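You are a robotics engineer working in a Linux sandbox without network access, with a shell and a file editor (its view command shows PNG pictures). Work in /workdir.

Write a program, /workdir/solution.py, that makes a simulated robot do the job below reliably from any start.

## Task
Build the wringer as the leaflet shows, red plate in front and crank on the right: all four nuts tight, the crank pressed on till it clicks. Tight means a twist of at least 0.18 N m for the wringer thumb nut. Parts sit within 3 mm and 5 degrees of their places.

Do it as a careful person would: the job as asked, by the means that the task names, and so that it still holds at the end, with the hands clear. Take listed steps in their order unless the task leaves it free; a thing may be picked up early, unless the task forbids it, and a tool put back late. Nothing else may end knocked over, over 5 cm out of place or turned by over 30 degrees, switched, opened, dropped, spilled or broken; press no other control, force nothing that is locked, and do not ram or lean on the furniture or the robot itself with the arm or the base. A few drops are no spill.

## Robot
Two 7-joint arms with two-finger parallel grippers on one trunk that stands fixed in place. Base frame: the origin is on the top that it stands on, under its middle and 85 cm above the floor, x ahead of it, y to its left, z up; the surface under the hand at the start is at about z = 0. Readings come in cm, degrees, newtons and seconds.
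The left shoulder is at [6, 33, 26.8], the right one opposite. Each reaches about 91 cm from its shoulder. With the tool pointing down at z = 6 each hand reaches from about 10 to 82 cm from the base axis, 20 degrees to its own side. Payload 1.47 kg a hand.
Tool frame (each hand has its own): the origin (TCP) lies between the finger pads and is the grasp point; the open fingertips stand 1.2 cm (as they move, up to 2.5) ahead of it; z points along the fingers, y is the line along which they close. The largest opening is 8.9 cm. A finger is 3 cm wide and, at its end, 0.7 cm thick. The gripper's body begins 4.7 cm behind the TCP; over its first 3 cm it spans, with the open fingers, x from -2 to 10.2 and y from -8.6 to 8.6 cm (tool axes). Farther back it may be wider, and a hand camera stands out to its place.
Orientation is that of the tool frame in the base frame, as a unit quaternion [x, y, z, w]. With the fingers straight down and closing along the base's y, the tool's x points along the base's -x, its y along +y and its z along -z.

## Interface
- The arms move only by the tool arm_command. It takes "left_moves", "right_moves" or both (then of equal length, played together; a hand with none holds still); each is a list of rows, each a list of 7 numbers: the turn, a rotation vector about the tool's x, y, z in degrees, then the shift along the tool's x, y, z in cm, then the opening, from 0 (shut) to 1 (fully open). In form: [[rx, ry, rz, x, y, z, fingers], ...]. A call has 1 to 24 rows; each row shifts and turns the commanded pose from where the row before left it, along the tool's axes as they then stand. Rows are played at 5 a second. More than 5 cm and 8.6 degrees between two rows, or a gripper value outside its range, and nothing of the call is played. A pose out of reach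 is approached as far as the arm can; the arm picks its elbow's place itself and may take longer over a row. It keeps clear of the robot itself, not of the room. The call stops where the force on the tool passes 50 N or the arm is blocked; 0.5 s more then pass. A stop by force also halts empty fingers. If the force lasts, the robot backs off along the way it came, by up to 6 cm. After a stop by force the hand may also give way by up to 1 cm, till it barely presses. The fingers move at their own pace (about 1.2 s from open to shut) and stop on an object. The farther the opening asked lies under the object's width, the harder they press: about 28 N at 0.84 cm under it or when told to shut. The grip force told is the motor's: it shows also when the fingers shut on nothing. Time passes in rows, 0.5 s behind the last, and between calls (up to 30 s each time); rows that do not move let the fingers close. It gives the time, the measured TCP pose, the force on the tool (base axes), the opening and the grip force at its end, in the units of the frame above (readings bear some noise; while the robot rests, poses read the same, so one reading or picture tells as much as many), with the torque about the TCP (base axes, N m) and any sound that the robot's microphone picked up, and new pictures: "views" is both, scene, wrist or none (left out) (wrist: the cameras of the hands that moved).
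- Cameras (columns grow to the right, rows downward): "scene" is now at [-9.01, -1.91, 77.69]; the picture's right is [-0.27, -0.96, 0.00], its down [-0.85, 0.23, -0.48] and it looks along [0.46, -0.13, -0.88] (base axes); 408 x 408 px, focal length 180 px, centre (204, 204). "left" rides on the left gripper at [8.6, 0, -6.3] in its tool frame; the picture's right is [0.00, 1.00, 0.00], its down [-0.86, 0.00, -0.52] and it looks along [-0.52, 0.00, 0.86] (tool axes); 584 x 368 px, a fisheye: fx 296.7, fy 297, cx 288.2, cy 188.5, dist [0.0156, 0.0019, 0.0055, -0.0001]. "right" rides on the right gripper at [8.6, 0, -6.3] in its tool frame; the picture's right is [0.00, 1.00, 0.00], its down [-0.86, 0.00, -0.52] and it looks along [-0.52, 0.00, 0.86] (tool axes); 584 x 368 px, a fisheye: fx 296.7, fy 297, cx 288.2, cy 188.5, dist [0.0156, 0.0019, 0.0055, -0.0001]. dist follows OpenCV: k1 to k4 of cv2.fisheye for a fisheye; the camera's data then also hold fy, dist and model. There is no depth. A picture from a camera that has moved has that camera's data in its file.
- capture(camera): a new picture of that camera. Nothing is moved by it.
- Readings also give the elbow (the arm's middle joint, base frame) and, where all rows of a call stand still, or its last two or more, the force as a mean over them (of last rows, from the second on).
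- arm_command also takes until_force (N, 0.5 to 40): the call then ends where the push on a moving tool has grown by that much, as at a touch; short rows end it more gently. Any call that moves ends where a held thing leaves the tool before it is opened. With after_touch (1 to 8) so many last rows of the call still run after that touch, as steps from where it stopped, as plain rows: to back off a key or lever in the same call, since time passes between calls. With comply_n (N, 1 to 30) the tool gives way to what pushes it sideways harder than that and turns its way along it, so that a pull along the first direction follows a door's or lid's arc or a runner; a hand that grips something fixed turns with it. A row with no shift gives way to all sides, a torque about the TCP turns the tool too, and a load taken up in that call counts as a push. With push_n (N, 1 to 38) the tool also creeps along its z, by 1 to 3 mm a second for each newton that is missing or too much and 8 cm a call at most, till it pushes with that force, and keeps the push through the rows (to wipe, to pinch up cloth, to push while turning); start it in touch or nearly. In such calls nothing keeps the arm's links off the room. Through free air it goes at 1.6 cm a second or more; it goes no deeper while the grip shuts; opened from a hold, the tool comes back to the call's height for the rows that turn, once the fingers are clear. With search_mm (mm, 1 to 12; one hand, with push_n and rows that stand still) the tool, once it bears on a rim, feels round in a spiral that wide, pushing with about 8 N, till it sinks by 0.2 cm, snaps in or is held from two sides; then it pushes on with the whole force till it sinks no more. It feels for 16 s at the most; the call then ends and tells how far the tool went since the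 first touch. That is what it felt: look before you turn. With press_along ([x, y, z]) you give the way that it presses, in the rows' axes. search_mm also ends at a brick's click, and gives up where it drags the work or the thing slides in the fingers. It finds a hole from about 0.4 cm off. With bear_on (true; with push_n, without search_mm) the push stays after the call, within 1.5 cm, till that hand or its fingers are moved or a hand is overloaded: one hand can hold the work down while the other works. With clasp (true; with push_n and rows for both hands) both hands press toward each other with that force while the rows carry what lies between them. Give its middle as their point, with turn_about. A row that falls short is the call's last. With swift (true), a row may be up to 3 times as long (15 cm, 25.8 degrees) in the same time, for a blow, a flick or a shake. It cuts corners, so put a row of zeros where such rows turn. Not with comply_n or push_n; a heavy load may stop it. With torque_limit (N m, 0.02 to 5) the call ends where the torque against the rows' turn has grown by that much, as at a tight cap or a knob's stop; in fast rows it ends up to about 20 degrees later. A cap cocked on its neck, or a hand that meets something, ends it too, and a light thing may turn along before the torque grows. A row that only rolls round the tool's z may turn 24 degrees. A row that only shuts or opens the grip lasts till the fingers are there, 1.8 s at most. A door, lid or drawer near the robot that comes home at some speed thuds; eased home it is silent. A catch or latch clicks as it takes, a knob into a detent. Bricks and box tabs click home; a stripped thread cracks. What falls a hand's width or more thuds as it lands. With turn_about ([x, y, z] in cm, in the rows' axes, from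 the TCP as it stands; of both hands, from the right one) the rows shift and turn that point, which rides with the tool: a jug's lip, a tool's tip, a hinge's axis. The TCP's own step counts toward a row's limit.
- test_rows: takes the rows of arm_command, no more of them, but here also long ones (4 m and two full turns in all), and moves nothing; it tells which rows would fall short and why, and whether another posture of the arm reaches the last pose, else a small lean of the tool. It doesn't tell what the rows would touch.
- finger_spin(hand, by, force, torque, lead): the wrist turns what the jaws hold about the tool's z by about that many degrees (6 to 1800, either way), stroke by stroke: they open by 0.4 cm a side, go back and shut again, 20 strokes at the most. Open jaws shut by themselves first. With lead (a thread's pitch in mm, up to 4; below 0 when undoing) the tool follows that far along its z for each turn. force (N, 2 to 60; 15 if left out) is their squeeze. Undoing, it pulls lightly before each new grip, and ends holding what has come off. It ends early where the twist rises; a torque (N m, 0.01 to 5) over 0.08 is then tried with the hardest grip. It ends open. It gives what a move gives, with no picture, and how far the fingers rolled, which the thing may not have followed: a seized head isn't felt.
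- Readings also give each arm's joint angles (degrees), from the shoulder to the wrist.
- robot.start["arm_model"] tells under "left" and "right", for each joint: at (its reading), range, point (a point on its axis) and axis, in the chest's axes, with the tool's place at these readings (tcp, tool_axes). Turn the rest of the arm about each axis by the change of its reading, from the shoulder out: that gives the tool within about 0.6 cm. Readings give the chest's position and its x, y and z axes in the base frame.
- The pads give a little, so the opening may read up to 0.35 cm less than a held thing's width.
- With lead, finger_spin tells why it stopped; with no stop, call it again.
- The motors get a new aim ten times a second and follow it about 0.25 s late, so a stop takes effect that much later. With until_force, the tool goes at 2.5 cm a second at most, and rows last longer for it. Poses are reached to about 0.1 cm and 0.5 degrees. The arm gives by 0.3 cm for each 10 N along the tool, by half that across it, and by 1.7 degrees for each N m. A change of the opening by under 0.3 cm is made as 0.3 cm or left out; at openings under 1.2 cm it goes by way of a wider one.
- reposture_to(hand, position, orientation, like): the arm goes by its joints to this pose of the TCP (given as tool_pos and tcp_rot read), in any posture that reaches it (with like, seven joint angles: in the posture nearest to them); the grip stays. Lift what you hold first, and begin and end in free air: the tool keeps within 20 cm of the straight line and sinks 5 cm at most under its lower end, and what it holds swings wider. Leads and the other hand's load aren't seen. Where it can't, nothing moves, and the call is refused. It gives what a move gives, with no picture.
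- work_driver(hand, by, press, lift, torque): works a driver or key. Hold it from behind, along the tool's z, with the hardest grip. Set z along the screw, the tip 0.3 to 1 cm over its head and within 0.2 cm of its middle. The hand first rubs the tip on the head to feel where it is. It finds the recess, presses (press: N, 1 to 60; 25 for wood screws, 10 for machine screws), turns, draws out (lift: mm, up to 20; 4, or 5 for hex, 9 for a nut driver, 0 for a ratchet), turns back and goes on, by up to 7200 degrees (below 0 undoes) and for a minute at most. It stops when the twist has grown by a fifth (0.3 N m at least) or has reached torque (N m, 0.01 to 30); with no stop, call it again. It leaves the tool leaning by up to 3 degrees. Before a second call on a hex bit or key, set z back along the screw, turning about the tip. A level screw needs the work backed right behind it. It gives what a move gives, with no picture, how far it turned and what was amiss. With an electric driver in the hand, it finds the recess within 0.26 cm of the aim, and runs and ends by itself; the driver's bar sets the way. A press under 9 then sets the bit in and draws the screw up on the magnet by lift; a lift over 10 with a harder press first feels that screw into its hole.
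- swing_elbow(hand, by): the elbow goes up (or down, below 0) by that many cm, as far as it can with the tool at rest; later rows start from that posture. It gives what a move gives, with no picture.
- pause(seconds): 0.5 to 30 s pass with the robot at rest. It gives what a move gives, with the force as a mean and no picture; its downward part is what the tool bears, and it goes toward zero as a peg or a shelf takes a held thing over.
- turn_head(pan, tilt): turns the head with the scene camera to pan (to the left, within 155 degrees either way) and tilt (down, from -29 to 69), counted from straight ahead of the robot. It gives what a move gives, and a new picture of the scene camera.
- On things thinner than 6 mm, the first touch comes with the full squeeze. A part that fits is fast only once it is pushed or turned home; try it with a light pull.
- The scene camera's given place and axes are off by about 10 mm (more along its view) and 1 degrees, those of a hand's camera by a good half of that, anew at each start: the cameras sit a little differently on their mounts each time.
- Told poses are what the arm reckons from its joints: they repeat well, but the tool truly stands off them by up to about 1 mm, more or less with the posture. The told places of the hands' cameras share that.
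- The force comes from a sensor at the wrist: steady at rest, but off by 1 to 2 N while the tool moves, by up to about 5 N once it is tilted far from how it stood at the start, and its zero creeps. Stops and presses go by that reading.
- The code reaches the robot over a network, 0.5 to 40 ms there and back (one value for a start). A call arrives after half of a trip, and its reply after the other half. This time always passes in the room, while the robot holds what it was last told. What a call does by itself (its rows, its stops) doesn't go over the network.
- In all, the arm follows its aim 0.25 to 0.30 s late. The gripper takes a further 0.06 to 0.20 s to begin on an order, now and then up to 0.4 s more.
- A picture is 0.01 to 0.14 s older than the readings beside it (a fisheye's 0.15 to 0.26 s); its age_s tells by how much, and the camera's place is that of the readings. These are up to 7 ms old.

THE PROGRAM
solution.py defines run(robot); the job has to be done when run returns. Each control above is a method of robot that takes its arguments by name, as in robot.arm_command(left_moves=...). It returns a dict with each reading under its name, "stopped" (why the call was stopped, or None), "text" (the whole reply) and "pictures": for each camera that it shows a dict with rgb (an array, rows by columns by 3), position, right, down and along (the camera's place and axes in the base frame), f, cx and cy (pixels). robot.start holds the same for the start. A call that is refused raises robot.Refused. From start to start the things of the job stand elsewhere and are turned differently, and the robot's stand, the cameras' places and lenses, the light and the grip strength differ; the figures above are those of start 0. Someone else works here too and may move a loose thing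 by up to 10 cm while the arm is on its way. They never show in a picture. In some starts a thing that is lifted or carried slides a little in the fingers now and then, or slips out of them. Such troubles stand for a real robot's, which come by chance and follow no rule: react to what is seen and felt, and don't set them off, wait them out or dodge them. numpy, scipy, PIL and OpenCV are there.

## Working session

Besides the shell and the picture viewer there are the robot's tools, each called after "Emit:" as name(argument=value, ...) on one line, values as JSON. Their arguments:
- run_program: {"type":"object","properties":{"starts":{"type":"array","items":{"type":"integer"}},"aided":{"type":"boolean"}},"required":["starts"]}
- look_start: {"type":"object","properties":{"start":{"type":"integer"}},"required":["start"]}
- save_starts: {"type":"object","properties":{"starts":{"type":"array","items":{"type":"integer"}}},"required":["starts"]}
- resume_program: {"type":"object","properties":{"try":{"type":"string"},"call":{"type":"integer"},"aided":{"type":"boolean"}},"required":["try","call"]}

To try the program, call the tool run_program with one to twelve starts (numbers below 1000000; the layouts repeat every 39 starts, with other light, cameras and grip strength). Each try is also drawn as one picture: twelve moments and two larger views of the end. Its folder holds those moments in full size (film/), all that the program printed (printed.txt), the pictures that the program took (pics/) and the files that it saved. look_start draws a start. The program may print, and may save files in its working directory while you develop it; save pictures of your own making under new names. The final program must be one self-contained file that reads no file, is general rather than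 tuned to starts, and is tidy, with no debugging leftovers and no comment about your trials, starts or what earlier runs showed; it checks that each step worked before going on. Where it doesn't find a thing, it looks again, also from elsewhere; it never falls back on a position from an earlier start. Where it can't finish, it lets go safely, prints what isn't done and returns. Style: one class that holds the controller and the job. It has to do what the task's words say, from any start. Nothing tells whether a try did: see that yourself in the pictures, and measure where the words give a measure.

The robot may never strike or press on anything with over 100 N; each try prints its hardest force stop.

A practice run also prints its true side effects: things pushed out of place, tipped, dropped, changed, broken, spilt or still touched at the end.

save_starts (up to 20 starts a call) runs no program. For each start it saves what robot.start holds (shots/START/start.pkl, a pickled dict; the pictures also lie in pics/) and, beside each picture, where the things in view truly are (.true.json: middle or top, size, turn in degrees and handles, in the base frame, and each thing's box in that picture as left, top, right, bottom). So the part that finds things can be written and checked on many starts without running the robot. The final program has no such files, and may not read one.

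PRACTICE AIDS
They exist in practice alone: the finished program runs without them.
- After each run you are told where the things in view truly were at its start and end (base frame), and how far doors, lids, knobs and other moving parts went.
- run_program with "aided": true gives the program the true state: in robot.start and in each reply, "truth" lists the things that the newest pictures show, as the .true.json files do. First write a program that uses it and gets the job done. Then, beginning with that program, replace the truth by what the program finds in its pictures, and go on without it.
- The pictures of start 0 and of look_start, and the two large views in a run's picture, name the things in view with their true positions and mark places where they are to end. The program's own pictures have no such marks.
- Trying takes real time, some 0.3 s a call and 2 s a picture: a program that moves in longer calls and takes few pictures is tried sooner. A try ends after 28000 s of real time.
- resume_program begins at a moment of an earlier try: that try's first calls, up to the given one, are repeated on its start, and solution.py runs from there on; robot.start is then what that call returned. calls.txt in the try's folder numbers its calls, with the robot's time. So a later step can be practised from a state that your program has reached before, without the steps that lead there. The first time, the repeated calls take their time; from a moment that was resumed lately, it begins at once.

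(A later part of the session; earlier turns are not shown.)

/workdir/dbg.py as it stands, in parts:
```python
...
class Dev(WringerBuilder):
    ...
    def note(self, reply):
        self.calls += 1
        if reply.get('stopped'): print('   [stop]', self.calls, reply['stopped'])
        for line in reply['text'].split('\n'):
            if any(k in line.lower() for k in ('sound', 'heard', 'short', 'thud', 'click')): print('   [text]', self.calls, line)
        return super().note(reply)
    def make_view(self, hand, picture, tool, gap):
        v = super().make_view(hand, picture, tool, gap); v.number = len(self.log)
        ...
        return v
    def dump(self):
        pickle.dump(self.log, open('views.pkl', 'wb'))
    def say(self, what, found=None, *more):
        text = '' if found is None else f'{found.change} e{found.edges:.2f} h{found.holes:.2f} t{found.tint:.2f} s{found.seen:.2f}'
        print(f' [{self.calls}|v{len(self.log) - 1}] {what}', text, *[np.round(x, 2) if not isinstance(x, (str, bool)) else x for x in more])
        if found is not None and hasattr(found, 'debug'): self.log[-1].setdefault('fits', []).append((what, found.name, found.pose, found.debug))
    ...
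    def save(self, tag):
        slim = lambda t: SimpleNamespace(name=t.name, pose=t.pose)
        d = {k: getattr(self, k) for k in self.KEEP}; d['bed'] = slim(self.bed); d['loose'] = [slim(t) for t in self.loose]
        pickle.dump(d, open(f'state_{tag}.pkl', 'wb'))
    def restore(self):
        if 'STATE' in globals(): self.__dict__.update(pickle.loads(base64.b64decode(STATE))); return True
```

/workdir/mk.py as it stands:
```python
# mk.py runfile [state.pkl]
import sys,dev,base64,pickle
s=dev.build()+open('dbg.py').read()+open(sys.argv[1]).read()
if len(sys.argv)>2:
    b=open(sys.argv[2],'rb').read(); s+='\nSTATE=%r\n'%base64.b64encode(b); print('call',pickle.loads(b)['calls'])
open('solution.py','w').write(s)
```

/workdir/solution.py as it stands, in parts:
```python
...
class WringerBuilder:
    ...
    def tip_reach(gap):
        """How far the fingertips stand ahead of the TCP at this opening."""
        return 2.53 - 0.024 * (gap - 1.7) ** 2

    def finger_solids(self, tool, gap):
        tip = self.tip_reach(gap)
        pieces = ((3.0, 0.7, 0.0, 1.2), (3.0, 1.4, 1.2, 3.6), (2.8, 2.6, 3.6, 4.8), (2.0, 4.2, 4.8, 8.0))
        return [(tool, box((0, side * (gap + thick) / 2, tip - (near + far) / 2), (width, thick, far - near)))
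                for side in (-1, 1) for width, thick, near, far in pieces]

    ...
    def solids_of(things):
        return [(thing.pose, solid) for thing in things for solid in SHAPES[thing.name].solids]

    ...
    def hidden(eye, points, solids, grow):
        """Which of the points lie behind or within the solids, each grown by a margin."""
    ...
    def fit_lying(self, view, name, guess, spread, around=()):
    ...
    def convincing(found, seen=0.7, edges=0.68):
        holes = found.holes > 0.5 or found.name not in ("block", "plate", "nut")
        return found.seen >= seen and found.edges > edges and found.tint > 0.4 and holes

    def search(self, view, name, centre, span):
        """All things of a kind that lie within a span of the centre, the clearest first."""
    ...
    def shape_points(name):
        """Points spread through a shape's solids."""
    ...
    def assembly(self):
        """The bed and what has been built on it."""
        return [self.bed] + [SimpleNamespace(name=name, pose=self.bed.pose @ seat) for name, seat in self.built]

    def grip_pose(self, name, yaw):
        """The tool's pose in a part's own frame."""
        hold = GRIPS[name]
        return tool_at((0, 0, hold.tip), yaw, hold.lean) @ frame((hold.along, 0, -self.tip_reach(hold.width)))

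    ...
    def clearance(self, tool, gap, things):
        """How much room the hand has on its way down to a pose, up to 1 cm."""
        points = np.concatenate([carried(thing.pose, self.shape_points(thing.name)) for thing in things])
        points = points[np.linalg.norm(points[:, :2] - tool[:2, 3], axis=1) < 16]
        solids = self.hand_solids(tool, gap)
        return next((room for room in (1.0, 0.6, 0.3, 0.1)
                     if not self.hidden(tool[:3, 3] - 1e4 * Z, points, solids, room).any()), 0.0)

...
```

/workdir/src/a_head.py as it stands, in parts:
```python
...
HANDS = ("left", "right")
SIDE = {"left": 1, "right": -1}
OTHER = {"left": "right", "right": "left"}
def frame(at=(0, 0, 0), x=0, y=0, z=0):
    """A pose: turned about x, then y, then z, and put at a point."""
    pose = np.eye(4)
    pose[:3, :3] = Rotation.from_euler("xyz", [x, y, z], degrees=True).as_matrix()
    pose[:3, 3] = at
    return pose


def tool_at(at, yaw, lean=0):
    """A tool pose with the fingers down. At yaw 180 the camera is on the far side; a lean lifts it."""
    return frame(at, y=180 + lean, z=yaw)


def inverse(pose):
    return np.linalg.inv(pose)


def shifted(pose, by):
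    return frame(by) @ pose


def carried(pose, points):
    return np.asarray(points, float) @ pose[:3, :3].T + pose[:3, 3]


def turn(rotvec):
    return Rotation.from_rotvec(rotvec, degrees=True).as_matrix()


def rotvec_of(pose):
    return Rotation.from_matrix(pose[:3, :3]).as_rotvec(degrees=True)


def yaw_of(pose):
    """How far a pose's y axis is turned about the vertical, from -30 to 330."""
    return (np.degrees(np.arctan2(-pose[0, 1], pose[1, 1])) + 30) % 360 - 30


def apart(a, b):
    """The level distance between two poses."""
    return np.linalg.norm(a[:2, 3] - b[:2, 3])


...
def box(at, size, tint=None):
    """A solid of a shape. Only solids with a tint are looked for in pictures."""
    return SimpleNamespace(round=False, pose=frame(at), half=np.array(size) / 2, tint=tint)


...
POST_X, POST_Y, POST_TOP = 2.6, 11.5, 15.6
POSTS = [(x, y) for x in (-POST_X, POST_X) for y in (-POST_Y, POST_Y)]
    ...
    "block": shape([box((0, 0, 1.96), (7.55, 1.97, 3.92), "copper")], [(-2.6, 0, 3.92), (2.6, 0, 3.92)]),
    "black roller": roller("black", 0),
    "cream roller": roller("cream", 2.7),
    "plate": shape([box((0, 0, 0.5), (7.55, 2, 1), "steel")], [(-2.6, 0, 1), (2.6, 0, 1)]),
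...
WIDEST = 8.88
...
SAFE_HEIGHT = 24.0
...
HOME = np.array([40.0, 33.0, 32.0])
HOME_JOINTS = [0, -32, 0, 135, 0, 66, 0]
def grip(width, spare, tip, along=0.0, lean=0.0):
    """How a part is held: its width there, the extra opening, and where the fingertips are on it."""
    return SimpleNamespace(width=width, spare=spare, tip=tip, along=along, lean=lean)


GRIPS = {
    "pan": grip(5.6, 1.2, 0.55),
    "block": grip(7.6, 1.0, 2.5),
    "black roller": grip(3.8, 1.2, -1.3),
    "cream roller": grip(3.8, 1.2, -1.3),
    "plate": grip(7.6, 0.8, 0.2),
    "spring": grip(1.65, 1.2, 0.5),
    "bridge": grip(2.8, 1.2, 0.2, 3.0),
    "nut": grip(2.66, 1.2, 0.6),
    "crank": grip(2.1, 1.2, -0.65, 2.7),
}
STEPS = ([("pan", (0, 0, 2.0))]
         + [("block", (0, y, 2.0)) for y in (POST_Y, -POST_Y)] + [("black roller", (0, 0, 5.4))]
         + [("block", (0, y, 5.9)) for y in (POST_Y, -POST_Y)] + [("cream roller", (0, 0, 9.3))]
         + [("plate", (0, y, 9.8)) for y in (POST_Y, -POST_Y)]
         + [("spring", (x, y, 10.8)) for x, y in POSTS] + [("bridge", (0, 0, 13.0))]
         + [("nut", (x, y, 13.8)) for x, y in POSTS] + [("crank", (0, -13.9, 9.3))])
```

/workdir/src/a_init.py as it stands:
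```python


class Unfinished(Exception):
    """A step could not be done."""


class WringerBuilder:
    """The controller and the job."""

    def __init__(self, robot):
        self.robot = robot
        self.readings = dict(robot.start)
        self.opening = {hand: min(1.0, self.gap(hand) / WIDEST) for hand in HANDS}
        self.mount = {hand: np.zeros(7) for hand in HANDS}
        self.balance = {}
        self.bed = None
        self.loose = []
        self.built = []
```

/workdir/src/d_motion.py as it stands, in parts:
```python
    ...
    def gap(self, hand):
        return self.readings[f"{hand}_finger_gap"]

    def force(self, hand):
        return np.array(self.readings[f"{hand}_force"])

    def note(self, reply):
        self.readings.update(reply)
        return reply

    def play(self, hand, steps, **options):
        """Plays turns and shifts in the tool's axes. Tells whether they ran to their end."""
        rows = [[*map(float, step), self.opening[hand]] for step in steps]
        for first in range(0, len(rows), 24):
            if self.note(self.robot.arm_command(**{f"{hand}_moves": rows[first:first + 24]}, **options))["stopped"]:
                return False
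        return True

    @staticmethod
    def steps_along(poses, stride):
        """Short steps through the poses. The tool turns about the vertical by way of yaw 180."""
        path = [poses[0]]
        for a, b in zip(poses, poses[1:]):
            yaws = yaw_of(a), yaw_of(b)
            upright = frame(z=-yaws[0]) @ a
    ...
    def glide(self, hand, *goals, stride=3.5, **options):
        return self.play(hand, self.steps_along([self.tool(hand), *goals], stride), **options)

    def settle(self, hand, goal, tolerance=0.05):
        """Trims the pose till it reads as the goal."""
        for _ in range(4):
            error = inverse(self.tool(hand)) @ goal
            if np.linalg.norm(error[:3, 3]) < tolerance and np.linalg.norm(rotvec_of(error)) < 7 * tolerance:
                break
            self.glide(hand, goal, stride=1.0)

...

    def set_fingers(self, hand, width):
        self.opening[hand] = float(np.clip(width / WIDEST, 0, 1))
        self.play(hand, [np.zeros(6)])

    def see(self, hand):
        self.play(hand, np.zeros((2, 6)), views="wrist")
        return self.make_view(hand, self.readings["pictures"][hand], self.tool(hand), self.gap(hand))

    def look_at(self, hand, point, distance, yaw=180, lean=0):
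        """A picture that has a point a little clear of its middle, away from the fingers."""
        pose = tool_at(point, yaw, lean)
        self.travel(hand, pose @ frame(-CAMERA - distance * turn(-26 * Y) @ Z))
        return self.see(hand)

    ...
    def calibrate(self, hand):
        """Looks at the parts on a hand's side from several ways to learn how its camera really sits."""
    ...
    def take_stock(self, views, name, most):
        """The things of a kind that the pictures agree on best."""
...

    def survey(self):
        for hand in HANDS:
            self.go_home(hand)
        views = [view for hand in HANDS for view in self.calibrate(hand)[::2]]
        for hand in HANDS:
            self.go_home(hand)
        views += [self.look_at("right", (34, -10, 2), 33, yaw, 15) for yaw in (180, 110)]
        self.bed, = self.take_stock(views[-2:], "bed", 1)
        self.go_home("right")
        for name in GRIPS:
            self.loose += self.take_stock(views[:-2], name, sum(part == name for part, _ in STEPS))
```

View /workdir/v/a.png

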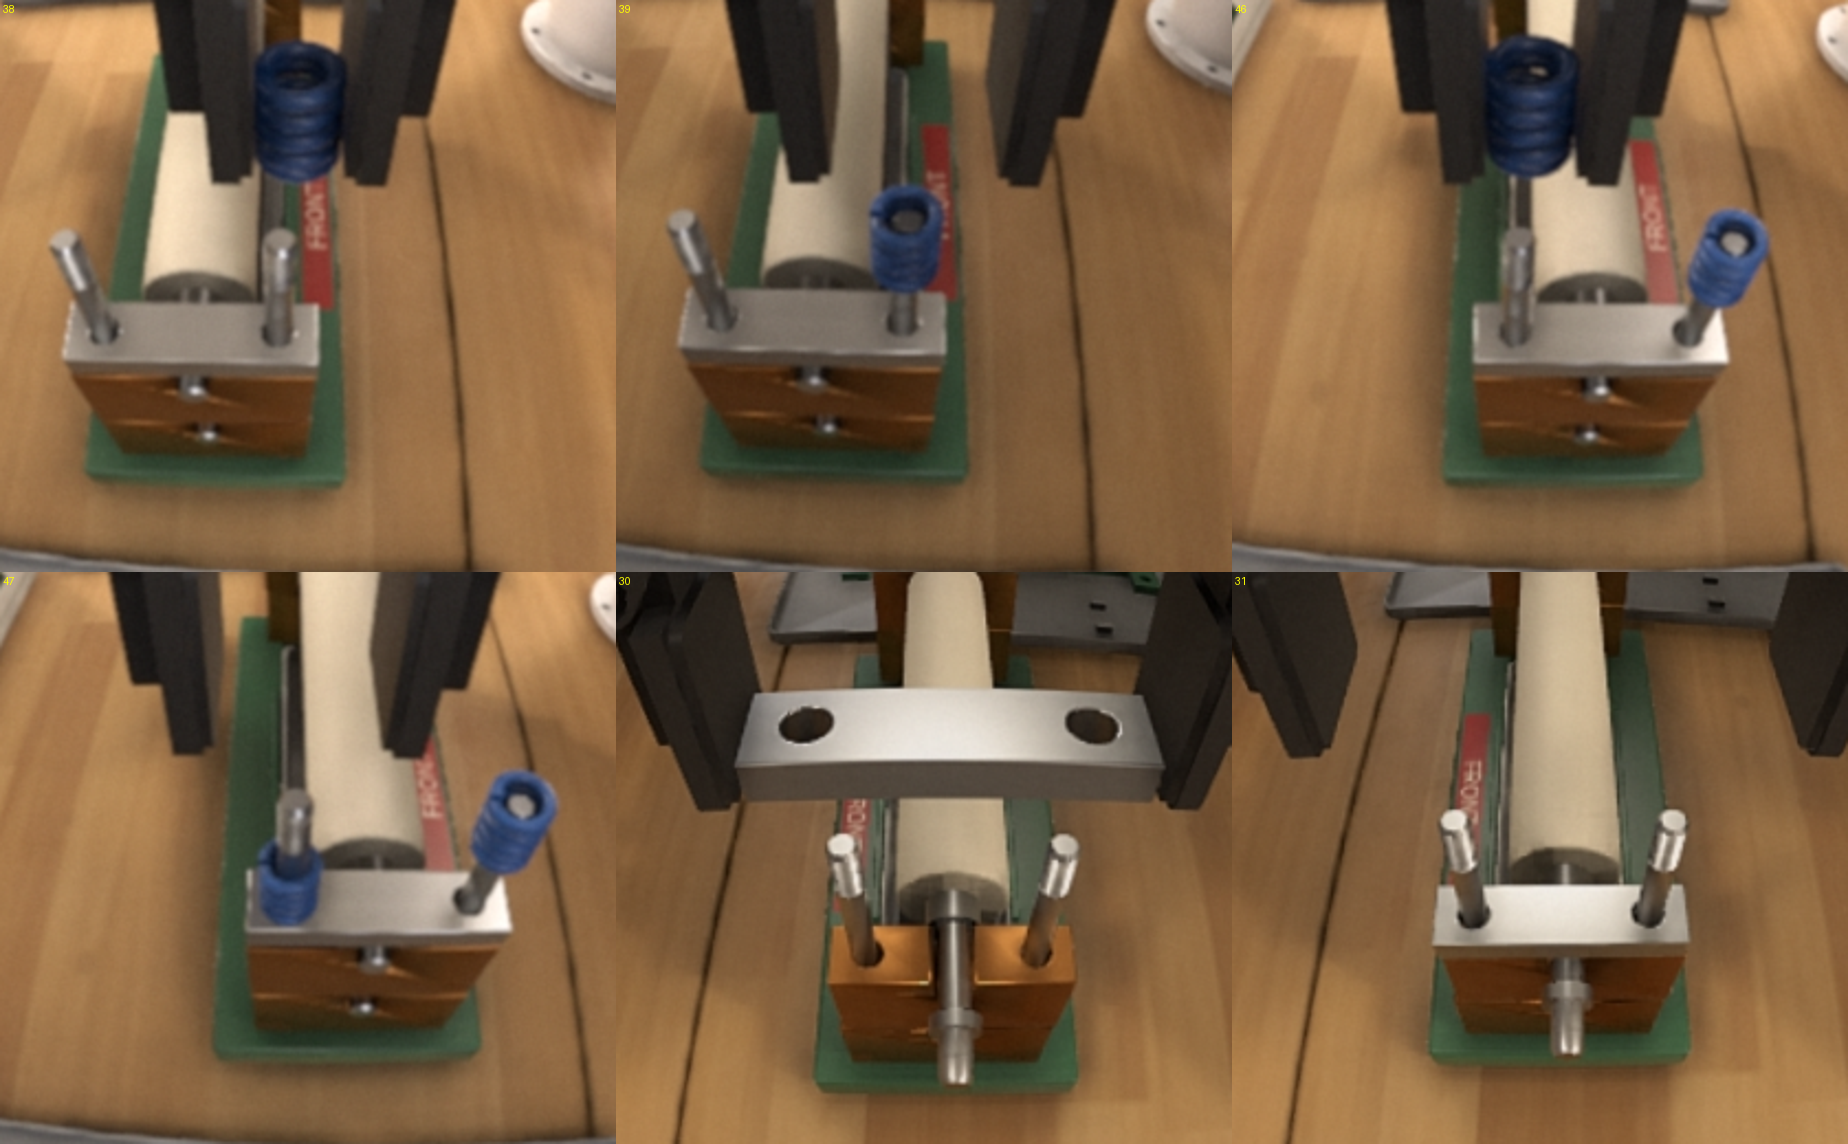

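```bash
cd /workdir && cp -r src src_old1 && python - <<'EOF'
s=open('src/a_head.py').read()
a=s.index('GRIPS = {')
s=s[:a]+'''GRIPS = {
    "pan": grip(5.6, 1.2, 0.55, 1.0),
    "block": grip(7.6, 1.0, 2.5),
    "black roller": grip(3.78, 1.2, -1.3, 1.5),
    "cream roller": grip(3.78, 1.2, -1.3, 1.5),
    "plate": grip(7.6, 0.8, 0.25),
    "spring": grip(1.65, 1.2, 0.6),
    "bridge": grip(2.8, 1.2, 0.2, 3.0),
    "nut": grip(2.6, 1.2, 0.6),
    "crank": grip(2.17, 1.2, -0.65, 2.7),
}
LONG_PARTS = ("pan", "black roller", "cream roller", "bridge")
ROUND_PARTS = ("spring", "nut")
CROSSWISE = [POSTS[i] for i in (0, 3, 1, 2)]
STEPS = ([("pan", (0, 0, 2.08))]
         + [("block", (0, y, 2.05)) for y in (POST_Y, -POST_Y)] + [("black roller", (0, 0, 5.45))]
         + [("block", (0, y, 5.98)) for y in (POST_Y, -POST_Y)] + [("cream roller", (0, 0, 9.37))]
         + [("plate", (0, y, 9.9)) for y in (POST_Y, -POST_Y)]
         + [("spring", (x, y, 10.9)) for x, y in POSTS] + [("bridge", (0, 0, 13.1))]
         + [("nut", (x, y, 13.88)) for x, y in CROSSWISE] + [("crank", (0, -13.9, 9.33))])
SHOULDER, THREAD_START = 13.8, 14.7
LOWEST_HELD_BLOCK = 7.0
PITCH_MM, TWIST = 1.25, 0.28
STUB_LENGTH = 1.6
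NUDGES = [np.zeros(3)] + [turn(angle * Z) @ X for angle in (90, 270, 30, 210, 150, 330)]
'''
open('src/a_head.py','w').write(s)

open('src/a_init.py','w').write('''

class WringerBuilder:
    """The controller and the job. A step that goes wrong raises RuntimeError and is tried again."""

    def __init__(self, robot):
        self.robot = robot
        self.readings = dict(robot.start)
        self.opening = {hand: min(1.0, self.gap(hand) / WIDEST) for hand in HANDS}
        self.mount = {hand: np.zeros(7) for hand in HANDS}
        self.balance = {}
        self.bed = None
        self.loose = []
        self.built = []
        self.held = None
        self.last_seen = None
''')

s=open('src/d_motion.py').read()
a=s.index('    def note(self'); b=s.index('    @staticmethod\n    def steps_along')
s=s[:a]+'''    def note(self, reply):
        """Takes in a reply, and notices when the held part is gone."""
        self.readings.update({"heard": None, **reply})
        if self.held and self.gap(self.held.hand) < self.held.width - 0.5:
            lost, self.held = self.held, None
            self.last_seen = self.tool(lost.hand) @ lost.pose
            raise RuntimeError(f"the {lost.name} slipped out of the fingers")
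        return reply

    def play(self, hand, steps, **options):
        """Plays turns and shifts in the tool's axes. Tells whether they ran to their end."""
        rows = [[*map(float, step), self.opening[hand]] for step in steps]
        for first in range(0, len(rows), 24):
            if self.note(self.robot.arm_command(**{f"{hand}_moves": rows[first:first + 24]}, **options))["stopped"]:
                return False
        return True

'''+s[b:]
a=s.index('    def settle(self'); b=s.index('    def set_fingers')
s=s[:a]+'''    def shift(self, hand, by, stride=3.5, **options):
        return self.glide(hand, shifted(self.tool(hand), by), stride=stride, **options)

    def sink(self, hand, height, stride, limit):
        """Goes straight down to a height, or till it is pushed back with the limit."""
        return self.shift(hand, (height - self.tool(hand)[2, 3]) * Z, stride, until_force=limit)

    def rise(self, hand, height=SAFE_HEIGHT):
        if self.tool(hand)[2, 3] < height - 0.5:
            self.shift(hand, (height - self.tool(hand)[2, 3]) * Z)

    def settle(self, hand, goal, tolerance=0.05):
        """Trims the pose till it reads as the goal."""
        for _ in range(4):
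            error = inverse(self.tool(hand)) @ goal
            if np.linalg.norm(error[:3, 3]) < tolerance and np.linalg.norm(rotvec_of(error)) < 7 * tolerance:
                break
            if not self.glide(hand, goal, stride=0.4, until_force=5):
                break

    def approach(self, hand, goal, tolerance=0.05):
        """Goes gently to a pose that should be free."""
        if not self.glide(hand, goal, stride=0.5, until_force=7):
            raise RuntimeError(f"the {hand} hand met something on its way")
        self.settle(hand, goal, tolerance)

    def travel(self, hand, goal):
        """Goes to a pose by way of a height that clears the posts, with the other arm out of the way."""
        other = OTHER[hand]
        if np.linalg.norm(self.tool(other)[:2, 3] - goal[:2, 3]) < 35 or self.tool(other)[1, 3] * SIDE[other] < 25:
            self.go_home(other)
        here = self.tool(hand)
        height = max(SAFE_HEIGHT, min(here[2, 3], goal[2, 3]))
        ways = [shifted(pose, max(0, height - pose[2, 3]) * Z) for pose in (here, goal)]
        if not self.glide(hand, *ways):
            raise RuntimeError(f"the {hand} arm was stopped")
        if goal[2, 3] < height:
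            self.approach(hand, goal, 0.3)

    def go_home(self, hand):
        """Takes an arm to its own side, into a posture with the elbow up."""
        home = HOME * [1, SIDE[hand], 1]
        self.rise(hand, HOME[2] - 2)
        self.note(self.robot.reposture_to(hand=hand, position=list(home), orientation=[1.0, 0.0, 0.0, 0.0],
                                          like=HOME_JOINTS))

'''+s[b:]
a=s.index('    def survey(self')
s=s[:a]+'''    def survey(self):
        for hand in HANDS:
            self.go_home(hand)
        views = [view for hand in HANDS for view in self.calibrate(hand)[::2]]
        for name in GRIPS:
            self.loose += self.take_stock(views, name, sum(part == name for part, _ in STEPS))
        self.find_bed("right")

    def find_bed(self, hand):
        views = []
        for x, y, yaw in ((34, -10, 180), (34, -10, 110), (30, 0, 250), (30, -20, 180), (40, -10, 180)):
            views.append(self.look_at(hand, (x, y, 2), 33, yaw, 15))
            for self.bed in self.take_stock(views[-2:], "bed", 1) if len(views) > 1 else ():
                return
        raise RuntimeError("the bed was not found")
'''
open('src/d_motion.py','w').write(s)
EOF
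cat > src/e_job.py <<'EOF'

    def assembly(self):
        """The bed and what has been built on it."""
        return [self.bed] + [SimpleNamespace(name=name, pose=self.bed.pose @ seat) for name, seat in self.built]

    def nearer_hand(self, pose):
        return "left" if pose[1, 3] > self.bed.pose[1, 3] + 2 else "right"

    def is_known(self, found):
        """Whether the place where something was seen is taken by a thing that is accounted for."""
        points = carried(found.pose, self.shape_points(found.name))
        return self.hidden(1e4 * Z, points * [1, 1, 0], self.solids_of([self.bed, *self.loose]), 0.1).mean() > 0.3

    def hunt(self, name):
        """Looks for a part near where it was last seen, then all over the table."""
        near = [] if self.last_seen is None else [(*self.last_seen[:2, 3], yaw) for yaw in (180, 100, 260)]
        for x, y, yaw in near + [(x, y, 180) for x in (30, 48) for y in (20, 48, -8, -36, -62)]:
            centre = np.array([np.clip(x, 26, 48), y, 1])
            view = self.look_at(self.nearer_hand(frame(centre)), centre, 28, yaw, 10)
            new = [found for found in self.search(view, name, centre, 20) if not self.is_known(found)]
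            self.say("hunt", None, name, centre, len(new))
            if new:
                self.loose.append(new[0])
                return True
        return False

    # ---------------------------------------------------------------- picking up

    def grip_pose(self, name, yaw):
        """The tool's pose in a part's own frame."""
        hold = GRIPS[name]
        return tool_at((0, 0, hold.tip), yaw, hold.lean) @ frame((hold.along, 0, -self.tip_reach(hold.width)))

    def hand_solids(self, tool, gap):
        body = [box((0, 0, -6.2), (5.8, 10.4, 3)), box((0, 0, -14), (8, 10.4, 12.6)), box((7, 0, -8), (8.2, 2.8, 4)),
                box((0, 0, -5.5), (2.4, 12 + 0.55 * gap, 5))]
        return self.finger_solids(tool, gap) + [(tool, solid) for solid in body]

    def clearance(self, tool, gap, things):
        """How much room the hand has on its way down to a pose, up to 1 cm."""
        points = np.concatenate([carried(thing.pose, self.shape_points(thing.name)) for thing in things])
        points = points[np.linalg.norm(points[:, :2] - tool[:2, 3], axis=1) < 16]
        solids = self.hand_solids(tool, gap)
        return next((room for room in (1.0, 0.6, 0.3, 0.1)
                     if not self.hidden(tool[:3, 3] - 1e4 * Z, points, solids, room).any()), 0.0)

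    def choose_grip(self, thing, yaw):
        """The pose of the thing, among those that look alike, and the tool's pose on it that suit best."""
        name, hold = thing.name, GRIPS[thing.name]
        alike = [frame(z=z) for z in (0, 180)[:1 + (name not in ("crank", "cream roller"))]]
        if name in ROUND_PARTS:
            alike = [frame(z=z - yaw_of(thing.pose)) for z in range(0, 360, 15)]
        if "roller" in name:
            alike = [frame(y=y) @ same for y in (0, -12, 12, -22, 22) for same in alike]
        others = self.assembly() + [other for other in self.loose if other is not thing]

        def cost(choice):
            pose, tool = choice
            off = abs(yaw_of(tool) - 180)
            room = self.clearance(tool, hold.width + hold.spare, others)
            return off / 90 + 100 * (off > 115) + 8 * (1 - pose[2, 2]) - 4 * room + 20 * (room == 0)

        yaws = (yaw, 360 - yaw) if name == "cream roller" else (yaw,)
        return min(((thing.pose @ same, thing.pose @ same @ self.grip_pose(name, y)) for same in alike for y in yaws),
                   key=cost)

    def hover_over(self, thing, yaw):
        """Looks at a part from close above. Tells whether it is still there."""
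        hand, hold = self.nearer_hand(thing.pose), GRIPS[thing.name]
        self.opening[hand] = min(1.0, (hold.width + hold.spare) / WIDEST)
        for _ in range(3):
            self.travel(hand, shifted(self.choose_grip(thing, yaw)[1], (14 if thing.name in LONG_PARTS else 7) * Z))
            view = self.see(hand)
            found = self.fit_lying(view, thing.name, thing.pose, 0.3)
            self.say("found", found, found.pose[:3, 3] - thing.pose[:3, 3])
            if not self.convincing(found, 0.5, 0.72):
                near = [f for f in self.search(view, thing.name, thing.pose[:3, 3], 3) if f.edges > found.edges]
                found = near[0] if near else found
            if found.edges < 0.58 or found.tint < 0.25:
                break
            moved, thing.pose = apart(found.pose, thing.pose), found.pose
            if moved < 0.7:
                return True
        return False

    def find_part(self, name, side, yaw):
        """The loose part of a kind that is handiest for a side, with a hand over it."""
        for _ in range(8):
            if not any(thing.name == name for thing in self.loose) and not self.hunt(name):
                break
            thing = max((thing for thing in self.loose if thing.name == name),
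                        key=lambda t: 100 * side * SIDE[self.nearer_hand(t.pose)] - t.pose[0, 3])
            if self.hover_over(thing, yaw):
                return thing
            self.forget(thing)
            self.hunt(name)
        raise RuntimeError(f"no {name} was found")

    def forget(self, thing):
        self.loose = [other for other in self.loose if other is not thing]
        self.last_seen = thing.pose

    def pick_up(self, thing, yaw):
        hand, hold = self.nearer_hand(thing.pose), GRIPS[thing.name]
        pose, goal = self.choose_grip(thing, yaw)
        self.approach(hand, shifted(goal, (self.tool(hand)[2, 3] - goal[2, 3]) * Z), 0.1)
        self.approach(hand, shifted(goal, 2.2 * Z))
        self.glide(hand, goal, stride=0.2, until_force=4)
        if self.tool(hand)[2, 3] > goal[2, 3] + 0.35:
            raise RuntimeError(f"the fingers did not get down to the {thing.name}")
        self.set_fingers(hand, 0)
        self.say("gripped", None, hand, self.gap(hand), self.tool(hand)[:3, 3] - goal[:3, 3])
        if abs(self.gap(hand) - hold.width) > 0.3:
            self.set_fingers(hand, hold.width + hold.spare)
            raise RuntimeError(f"the fingers missed the {thing.name}")
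        self.forget(thing)
        self.held = SimpleNamespace(name=thing.name, hand=hand, width=self.gap(hand), origin=pose,
                                    pose=inverse(self.tool(hand)) @ pose)
        self.held.pose[1, 3] = 0
        self.shift(hand, 3 * Z, 1.0)
        self.fit_held(self.see(hand))

    def fit_held(self, view):
        """Finds how the part sits in the fingers, where it may have slid."""
        def fit(start, spread):
            return self.fit(view, self.held.name, start, spread, (), view.tool[:3, :3], view.tool[:3, 3])

        start, fine = view.tool @ self.held.pose, [0.12, 0.05, 0.08, 0.3, 0.7, 0.3]
        found = fit(start, fine)
        slid = fit(fit(start, [0.5, 0.05, 0.5, 0.5, 6, 0.5]).pose, fine)
        self.say("in hand", found, slid.edges, (inverse(view.tool) @ slid.pose)[:3, 3] - self.held.pose[:3, 3], rotvec_of(inverse(start) @ slid.pose))
        if slid.edges > found.edges + 0.08:
            found = slid
            self.held.pose = inverse(view.tool) @ slid.pose
        self.held.seen = inverse(view.tool) @ found.pose
        return found

    def let_go(self):
        held, self.held = self.held, None
        self.last_seen = self.tool(held.hand) @ held.pose
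        self.set_fingers(held.hand, held.width + GRIPS[held.name].spare)

    def put_back(self):
        """Sets the held part down where it was taken from."""
        held = self.held
        goal = held.origin @ inverse(held.pose)
        self.travel(held.hand, shifted(goal, 6 * Z))
        self.sink(held.hand, goal[2, 3] - 1.5, 0.25, 4)
        self.let_go()
        self.rise(held.hand)

    # ---------------------------------------------------------------- putting in place

    def fit_bed(self, view, around=()):
        """Corrects the bed's pose by a picture. Tells whether the bed was there."""
        found = self.fit(view, "bed", self.bed.pose, [0.2, 0.2, 0.03, 0.05, 0.05, 0.6], [*self.assembly()[1:], *around])
        self.say("bed", found)
        if found.edges > 0.6 and found.seen > 0.3:
            self.bed.pose = found.pose
        return found.edges > 0.6 and found.seen > 0.3

    def holding_at(self, pose):
        """The tool's pose that puts the held part at a pose."""
        return pose @ inverse(self.held.seen)

    def aim(self, seat):
        """Holds the part over the posts and looks at both. Gives the tool's pose for the seated part."""
        hand = self.held.hand
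        beside = [(-8, -5, 2), (8, -5, 2)] if self.held.name in LONG_PARTS else [(0, 0, 0), (3, 0, 3)]
        for offset in beside * 2:
            above = frame(offset) @ shifted(seat, (POST_TOP + 3 - seat[2, 3]) * Z)
            self.travel(hand, self.holding_at(self.bed.pose @ above))
            view = self.see(hand)
            if self.fit_bed(view, [self.fit_held(view)]):
                return self.holding_at(self.bed.pose @ seat)
            if offset == beside[1]:
                self.find_bed(hand)
        raise RuntimeError("the bed was lost from sight")

    def lay_in(self, seat):
        """Lays the pan on the bed or a roller in its notches."""
        hand = self.held.hand
        for along in (0, 0.12, -0.12, 0.24, -0.24):
            goal = shifted(self.aim(seat), along * self.bed.pose[:3, 1])
            self.glide(hand, shifted(goal, (self.tool(hand)[2, 3] - goal[2, 3]) * Z))
            self.approach(hand, shifted(goal, 1.9 * Z))
            self.glide(hand, shifted(goal, -0.5 * Z), stride=0.11, until_force=3.5)
            self.say("laid", None, self.tool(hand)[:3, 3] - goal[:3, 3], self.force(hand))
            if abs(self.tool(hand)[2, 3] - goal[2, 3]) < 0.3:
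                return
        raise RuntimeError(f"the {self.held.name} did not go down into its place")

    def enter_posts(self, seat):
        """Gets the held part's holes over the tips of the posts. Gives the tool's height for the seated
        part and the force that the hand felt in free air."""
        hand = self.held.hand
        for attempt in range(4):
            goal = self.aim(seat)
            tips = goal[2, 3] + POST_TOP - seat[2, 3]
            self.glide(hand, shifted(goal, (self.tool(hand)[2, 3] - goal[2, 3]) * Z))
            self.approach(hand, shifted(goal, (tips + 0.4 - goal[2, 3]) * Z))
            free = self.force(hand)
            self.sink(hand, tips - 0.65, 0.1, 5)
            self.say("enter", None, self.tool(hand)[2, 3] - tips, self.force(hand) - free)
            if self.tool(hand)[2, 3] > tips - 0.4 and attempt:
                self.play(hand, np.zeros((3, 6)), push_n=6, search_mm=3)
                self.say("searched", None, self.tool(hand)[:3, 3] - goal[:3, 3], self.tool(hand)[2, 3] - tips, self.readings["text"][-200:])
            if self.tool(hand)[2, 3] < tips - 0.4:
                return goal[2, 3], free
        raise RuntimeError(f"the {self.held.name} did not go on the posts")

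    def slide_down(self, height, free):
        """Lowers the held part along the posts. It gives way where it rubs and feels round where it catches."""
        hand, last = self.held.hand, np.zeros(3)
        for attempt, nudge in enumerate(NUDGES * 2):
            if self.tool(hand)[2, 3] < height + 0.1:
                return
            rub = (self.force(hand) - free) * [1, 1, 0]
            if np.linalg.norm(rub) > 1.3:
                aside, last = rub * (0.015 + 0.06 / np.linalg.norm(rub)), np.zeros(3)
            else:
                aside, last = 0.09 * (nudge - last), nudge
            if aside.any():
                self.shift(hand, aside + 0.1 * Z * (attempt > 0))
            arrived = self.sink(hand, height, 0.15 if self.tool(hand)[2, 3] < height + 3 else 0.4, 5 + attempt / 2)
            self.say("slide", None, arrived, rub, aside, self.tool(hand)[2, 3] - height, self.force(hand) - free)
            if arrived:
                return
        raise RuntimeError(f"the {self.held.name} stuck on the posts")

    def stack(self, seat):
        """Puts a part with holes down on the posts. A block slides the last of the way by itself, as the
        hand is too wide to follow it between the posts."""
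        hand = self.held.hand
        seated, free = self.enter_posts(seat)
        self.slide_down(seated + max(SHOULDER - 0.4 - seat[2, 3], 0.3), free)
        if self.held.name == "block":
            return self.slide_down(seated + LOWEST_HELD_BLOCK - seat[2, 3], free)
        self.slide_down(seated + 0.35, free)
        self.sink(hand, seated - 0.4, 0.08, 4)
        self.say("seat", None, self.tool(hand)[2, 3] - seated, self.force(hand) - free)

    def spin_tight(self, hand, rounds):
        """Spins a nut on till the twist is reached."""
        for _ in range(rounds):
            reply = self.note(self.robot.finger_spin(hand=hand, by=1800, force=15, torque=TWIST, lead=PITCH_MM))
            self.opening[hand] = self.gap(hand) / WIDEST
            self.say("spun", None, reply["fingers rolled"], reply["strokes"], self.tool(hand)[:3, 3], yaw_of(self.tool(hand)), str(reply["stopped"]))
            if "twist" in (reply["stopped"] or ""):
                return
        raise RuntimeError("a nut did not get tight")

    def screw_on(self, seat):
        hand = self.held.hand
        seated, free = self.enter_posts(seat)
        thread = seated + THREAD_START - seat[2, 3]
        self.slide_down(thread + 0.2, free)
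        self.sink(hand, thread - 0.4, 0.08, 4)
        self.say("thread", None, self.tool(hand)[2, 3] - thread, self.force(hand) - free)
        self.last_seen, self.held = self.bed.pose @ seat, None
        self.spin_tight(hand, 5)

    def retighten(self, seat):
        """Tries the twist on a nut that is on."""
        pose = self.bed.pose @ seat
        hand, hold = self.nearer_hand(pose), GRIPS["nut"]
        self.opening[hand] = (hold.width + hold.spare) / WIDEST
        self.travel(hand, shifted(pose @ self.grip_pose("nut", NUT_YAW), 5 * Z))
        self.fit_bed(self.see(hand))
        self.approach(hand, self.bed.pose @ seat @ self.grip_pose("nut", NUT_YAW))
        self.spin_tight(hand, 3)
        self.rise(hand)

    def press_crank(self, seat):
        """Slides the crank on the roller's stub and presses till it clicks."""
        hand, stub = self.held.hand, self.bed.pose @ seat

        def out(by, up=0.0):
            return self.holding_at(stub @ frame((0, -by, up)))

        for attempt in range(4):
            self.travel(hand, out(2.5, 8))
            view = self.see(hand)
            found = self.fit(view, "stub", stub, [0.2, 0.2, 0.02, 0.1, 0.01, 0.1], [self.fit_held(view)], stub[:3, :3])
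            self.say("stub", found)
            stub = found.pose if found.edges > 0.5 else stub
            self.approach(hand, out(STUB_LENGTH + 0.8), 0.1)
            self.fit_held(self.see(hand))
            self.settle(hand, out(STUB_LENGTH + 0.5))
            free, inward = self.force(hand), stub[:3, 1]
            entered = self.glide(hand, out(0.5), stride=0.1, until_force=6)
            self.say("crank entry", None, entered, self.tool(hand)[:3, 3] - out(0)[:3, 3], self.force(hand) - free)
            if not entered and attempt:
                self.play(hand, np.zeros((3, 6)), push_n=8, search_mm=3, press_along=list(inward @ self.tool(hand)[:3, :3]))
            if (out(0)[:3, 3] - self.tool(hand)[:3, 3]) @ inward < STUB_LENGTH - 0.6:
                for _ in range(30):
                    if self.readings["heard"] or (free - self.force(hand)) @ inward > 42:
                        break
                    self.shift(hand, 0.13 * inward)
                clicked, push = self.readings["heard"], (free - self.force(hand)) @ inward
                self.say("pressed", None, str(clicked), self.tool(hand)[:3, 3] - out(0)[:3, 3], self.force(hand) - free)
                self.shift(hand, -0.03 * push * inward)
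                if clicked:
                    return
            self.glide(hand, out(STUB_LENGTH + 0.9), stride=0.3, until_force=15)
        raise RuntimeError("the crank did not click")

    def sits(self, name, seat):
        """Looks whether a part is in its place, from a second side if need be."""
        hand = self.nearer_hand(self.bed.pose @ seat)
        if name in LONG_PARTS:
            hand = min(HANDS, key=lambda h: apart(self.tool(h), self.bed.pose))
        end = np.sign(seat[1, 3]) or -1
        spread = [0.08, 0.08, 0.25, 1.5, 1.5, 1]
        if name == "crank":
            seat, spread = seat @ frame(y=-90), [0.2, 0.2, 0.1, 1, 10, 1]
        for aside, height in ((0, 21), (-35, 23), (35, 23)):
            above = (seat[0, 3], end * max(abs(seat[1, 3]) + 3 * (name == "crank"), 7), height)
            self.travel(hand, self.bed.pose @ tool_at(above, 180 + end * 90 + aside))
            view = self.see(hand)
            self.fit_bed(view, [SimpleNamespace(name=name, pose=self.bed.pose @ seat)])
            found = self.fit(view, name, self.bed.pose @ seat, spread, self.assembly())
            self.say("placed", found)
            if found.edges > 0.55 and found.tint > 0.25 and np.abs(found.change[:3]).max() < 0.45:
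                return True
        return False

    # ---------------------------------------------------------------- the job

    def install(self, name, seat):
        side = np.sign(seat[1, 3])
        yaw = NUT_YAW if name == "nut" else 270 if side > 0 else 90
        put = {"pan": self.lay_in, "black roller": self.lay_in, "cream roller": self.lay_in,
               "nut": self.screw_on, "crank": self.press_crank}.get(name, self.stack)
        for _ in range(4):
            try:
                if self.held:
                    self.put_back()
                self.pick_up(self.find_part(name, side, yaw), yaw)
                put(seat)
                if self.held:
                    self.let_go()
                if self.sits(name, seat):
                    self.built.append((name, seat))
                    return
                self.say("does not sit")
            except (RuntimeError, self.robot.Refused) as trouble:
                print(f"Trying again: {trouble}.")
                self.trouble()
        raise RuntimeError(f"the {name} could not be put in place")
EOF
python - <<'EOF'
s=open('/workdir/src/a_head.py').read()
s=s.replace('PITCH_MM, TWIST = 1.25, 0.28','PITCH_MM, TWIST, NUT_YAW = 1.25, 0.28, 225')
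open('/workdir/src/a_head.py','w').write(s)
s=open('/workdir/dbg.py').read()
s=s.replace("        if reply.get('stopped'): print('   [stop]', self.calls, reply['stopped'])","        if reply.get('stopped') and 'as much as was asked' not in reply['stopped']: print('   [stop]', self.calls, reply['stopped'])")
s=s.replace("    def dump(self):","""    def trouble(self):
        for h in HANDS: print('   ', h, self.tool(h)[:3, 3], self.gap(h))
        r = self.robot.capture(camera='scene'); self.calls += 1
        h = min(HANDS, key=lambda h: self.tool(h)[2, 3]); self.see(h)
    def dump(self):""")
s=s.replace("        return super().note(reply)","        return super().note(reply)\n    def __setstate__(self, s): pass") if 0 else s
open('/workdir/dbg.py','w').write(s)
EOF
cat > x2.py <<'EOF'
def run(robot):
    w = Dev(robot); t0 = time.time()
    try:
        if not w.restore():
            w.survey(); print(len(w.loose), 'parts', w.bed.pose[:3, 3], time.time() - t0)
        for k, (name, place) in enumerate(STEPS):
            if k < len(w.built): continue
            w.save(k); print(f'== {k} {name} {place} call {w.calls} t {w.readings["time"]} real {time.time() - t0:.0f}')
            if k >= STOP: break
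            w.install(name, frame(place))
            if k == 17:
                for n, p in STEPS[14:18]: w.retighten(frame(p))
        for h in HANDS: w.go_home(h)
    except RuntimeError as e:
        print('unfinished', e)
    finally:
        w.dump(); print('.\n' * 300, 'built', len(w.built))
STOP = 14
EOF
python mk.py x2.py && python -c "import solution" && python -m pyflakes solution.py 2>/dev/null | head
```

```text
(no output)
```

```bash
cd /workdir && cat > x2.py <<'EOF'
import sys, traceback
def run(robot):
    out = sys.stdout; sys.stdout = open('log.txt', 'w', buffering=1)
    w = Dev(robot); t0 = time.time()
    try:
        if not w.restore():
            w.survey(); print(len(w.loose), 'parts', w.bed.pose[:3, 3], time.time() - t0)
        for k, (name, place) in enumerate(STEPS):
            if k < len(w.built): continue
            w.save(k); print(f'== {k} {name} {place} call {w.calls} t {w.readings["time"]} real {time.time() - t0:.0f}')
            w.install(name, frame(place))
            if k == 17:
                for n, p in STEPS[14:18]: w.retighten(frame(p))
        for h in HANDS: w.go_home(h)
    except RuntimeError as e:
        print('unfinished', e)
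    except Exception:
        print(traceback.format_exc())
    finally:
        w.dump(); sys.stdout.close(); sys.stdout = out
        print('built', len(w.built), 'real', round(time.time() - t0), [l.strip()[:60] for l in open('log.txt') if l.startswith(('Trying', 'unfinished', 'Trace'))][:6])
EOF
python mk.py x2.py && python -c "import solution"
```

```text
(no output)
```

Emit:
run_program(starts=[2,21,30])

```text
start 2: the program ran to its end; ended at 1292 s after 545 calls; force stops 0; side effects: none; picture: runs/017_start2/film.png
truly, at the start (base frame, cm): wringer bed middle [32.0, -8.5, 7.8], turned -90.0 degrees; bearing block middle [49.0, 30.7, 2.4], turned 0.0 degrees; blue spring middle [24.4, 41.3, 1.1], turned 85.0 degrees; bearing block middle [43.5, 30.7, 2.4], turned 0.0 degrees; blue spring middle [31.5, 33.2, 1.5], turned -90.0 degrees; pressure plate middle [37.7, 30.7, 0.9], turned 0.0 degrees; black roller middle [36.5, 12.5, 2.5], turned -90.0 degrees; bearing block middle [49.0, -52.7, 2.4], turned 0.0 degrees; blue spring middle [31.5, -50.0, 1.5], turned -90.0 degrees; bearing block middle [43.5, -52.7, 2.4], turned 0.0 degrees; blue spring middle [31.5, -55.2, 1.5], turned -90.0 degrees; pressure plate middle [37.7, -52.7, 0.9], turned 0.0 degrees; cream roller middle [37.3, -34.5, 2.5], turned -90.0 degrees; white drip pan middle [43.0, -42.7, 1.0], turned 0.0 degrees; wringer bridge middle [36.5, 20.7, 1.6], turned 0.0 degrees; wringer thumb nut middle [25.0, 27.7, 1.1], turned -90.0 degrees
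truly, at the end (base frame, cm): wringer bed middle [32.0, -8.5, 7.8], turned -90.0 degrees; bearing block middle [49.0, 30.7, 2.4], turned 0.0 degrees; blue spring middle [24.4, 41.3, 1.1], turned 85.0 degrees; bearing block middle [43.5, 30.7, 2.4], turned 0.0 degrees; blue spring middle [31.5, 33.2, 1.5], turned -90.0 degrees; pressure plate middle [37.7, 30.7, 0.9], turned 0.0 degrees; black roller middle [36.5, 12.5, 2.5], turned -90.0 degrees; bearing block middle [49.0, -52.7, 2.4], turned 0.0 degrees; blue spring middle [31.5, -50.0, 1.5], turned -90.0 degrees; bearing block middle [43.5, -52.7, 2.4], turned 0.0 degrees; blue spring middle [31.5, -55.2, 1.5], turned -90.0 degrees; pressure plate middle [37.7, -52.7, 0.9], turned 0.0 degrees; cream roller middle [37.3, -34.5, 2.5], turned -90.0 degrees; white drip pan middle [12.0, -16.8, 0.6], turned -60.0 degrees; wringer bridge middle [36.5, 20.7, 1.6], turned 0.0 degrees; wringer thumb nut middle [25.0, 27.7, 1.1], turned -90.0 degrees
built 0 real 1282 ['Trying again: the pan slipped out of the fingers.', 'Trying again: no pan was found.', 'Trying again: no pan was found.', 'Trying again: no pan was found.', 'unfinished the pan could not be put in place']

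start 21: the program ran to its end; ended at 1197 s after 671 calls; force stops 0; side effects: wr bridge is still touched; picture: runs/017_start21/film.png
truly, at the start (base frame, cm): wringer bed middle [32.3, -13.1, 7.8], turned -90.0 degrees; bearing block middle [49.0, 25.7, 2.4], turned 0.0 degrees; blue spring middle [31.5, 23.0, 1.5], turned -90.0 degrees; bearing block middle [43.5, 25.7, 2.4], turned 0.0 degrees; blue spring middle [31.5, 28.2, 1.5], turned -90.0 degrees; pressure plate middle [37.7, 25.7, 0.9], turned 0.0 degrees; black roller middle [36.5, 7.5, 2.5], turned -90.0 degrees; bearing block middle [49.0, -57.7, 2.4], turned 0.0 degrees; blue spring middle [31.5, -55.0, 1.5], turned -90.0 degrees; bearing block middle [43.5, -57.7, 2.4], turned 0.0 degrees; blue spring middle [31.5, -60.2, 1.5], turned -90.0 degrees; pressure plate middle [37.7, -57.7, 0.9], turned 0.0 degrees; cream roller middle [37.3, -39.5, 2.5], turned -90.0 degrees; white drip pan middle [43.0, -47.7, 1.0], turned 0.0 degrees; wringer bridge middle [36.5, 15.7, 1.6], turned 0.0 degrees; wringer thumb nut middle [25.0, 22.7, 1.1], turned -90.0 degrees
truly, at the end (base frame, cm): wringer bed middle [32.3, -13.1, 7.8], turned -90.0 degrees; bearing block middle [32.2, -1.6, 8.0], turned 90.0 degrees; blue spring middle [29.6, -1.7, 12.0], turned 0.0 degrees; bearing block middle [32.2, -1.7, 4.1], turned 90.0 degrees; pressure plate middle [32.2, -1.6, 10.4], turned 91.0 degrees; black roller middle [32.4, -13.2, 5.4], turned -180.0 degrees; bearing block middle [32.4, -24.6, 8.0], turned -89.0 degrees; blue spring middle [35.0, -24.6, 12.0], turned 180.0 degrees; bearing block middle [32.4, -24.7, 4.1], turned -91.0 degrees; blue spring middle [29.8, -24.7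, 12.0], turned -179.0 degrees; pressure plate middle [32.4, -24.7, 10.4], turned -90.0 degrees; cream roller middle [32.4, -14.4, 9.3], turned -179.0 degrees; white drip pan middle [32.3, -13.0, 2.7], turned -90.0 degrees; wringer bridge middle [39.2, -18.7, 22.4], turned -93.0 degrees; wringer thumb nut middle [25.0, 22.7, 1.1], turned -90.0 degrees; wringer thumb nut middle [25.0, 28.4, 1.1], turned -90.0 degrees
built 13 real 1500 ['Trying again: the fingers missed the plate.', 'Trying again: the left hand met something on its way.', 'Trying again: the left hand met something on its way.', 'Trying again: the left hand met something on its way.', 'Trying again: the left hand met something on its way.', 'unfinished the bridge could not be put in place']

start 30: the program ran to its end; ended at 1453 s after 806 calls; force stops 0; side effects: wr bridge is still touched; picture: runs/017_start30/film.png
truly, at the start (base frame, cm): wringer bed middle [30.6, -8.2, 7.8], turned -85.0 degrees; bearing block middle [49.0, 30.7, 2.4], turned 0.0 degrees; blue spring middle [31.5, 28.0, 1.5], turned -90.0 degrees; bearing block middle [43.5, 30.7, 2.4], turned 0.0 degrees; blue spring middle [31.5, 33.2, 1.5], turned -90.0 degrees; pressure plate middle [37.7, 30.7, 0.9], turned 0.0 degrees; black roller middle [36.5, 12.5, 2.5], turned -90.0 degrees; bearing block middle [47.7, -52.3, 2.4], turned 0.0 degrees; blue spring middle [30.2, -49.5, 1.5], turned -90.0 degrees; bearing block middle [42.2, -52.3, 2.4], turned 0.0 degrees; blue spring middle [30.2, -54.7, 1.5], turned -90.0 degrees; pressure plate middle [36.4, -52.3, 0.9], turned 0.0 degrees; cream roller middle [36.1, -34.1, 2.5], turned -90.0 degrees; white drip pan middle [41.8, -42.3, 1.0], turned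 0.0 degrees; wringer bridge middle [36.5, 20.7, 1.6], turned 0.0 degrees; wringer thumb nut middle [25.0, 27.7, 1.1], turned -90.0 degrees
truly, at the end (base frame, cm): wringer bed middle [30.6, -8.2, 7.8], turned -85.0 degrees; bearing block middle [29.6, 3.3, 8.0], turned 95.0 degrees; blue spring middle [27.1, 3.0, 12.0], turned 4.0 degrees; bearing block middle [29.7, 3.3, 4.1], turned 95.0 degrees; blue spring middle [32.2, 3.5, 12.0], turned -1.0 degrees; pressure plate middle [29.6, 3.3, 10.4], turned 95.0 degrees; black roller middle [30.6, -8.3, 5.4], turned -175.0 degrees; bearing block middle [31.6, -19.7, 8.0], turned -85.0 degrees; blue spring middle [29.0, -20.0, 12.0], turned -176.0 degrees; bearing block middle [31.6, -19.7, 4.1], turned -85.0 degrees; blue spring middle [34.2, -19.4, 12.0], turned 178.0 degrees; pressure plate middle [31.5, -19.7, 10.4], turned -85.0 degrees; cream roller middle [30.7, -9.6, 9.3], turned -175.0 degrees; white drip pan middle [30.7, -8.3, 2.7], turned -85.0 degrees; wringer bridge middle [37.2, -10.0, 23.9], turned 0.0 degrees; wringer thumb nut middle [25.0, 27.7, 1.1], turned -90.0 degrees
built 13 real 1951 ['Trying again: the spring stuck on the posts.', 'Trying again: the right hand met something on its way.', 'Trying again: the spring stuck on the posts.', 'Trying again: the bed was not found.', 'Trying again: the bed was not found.', 'Trying again: the bed was not found.']
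```

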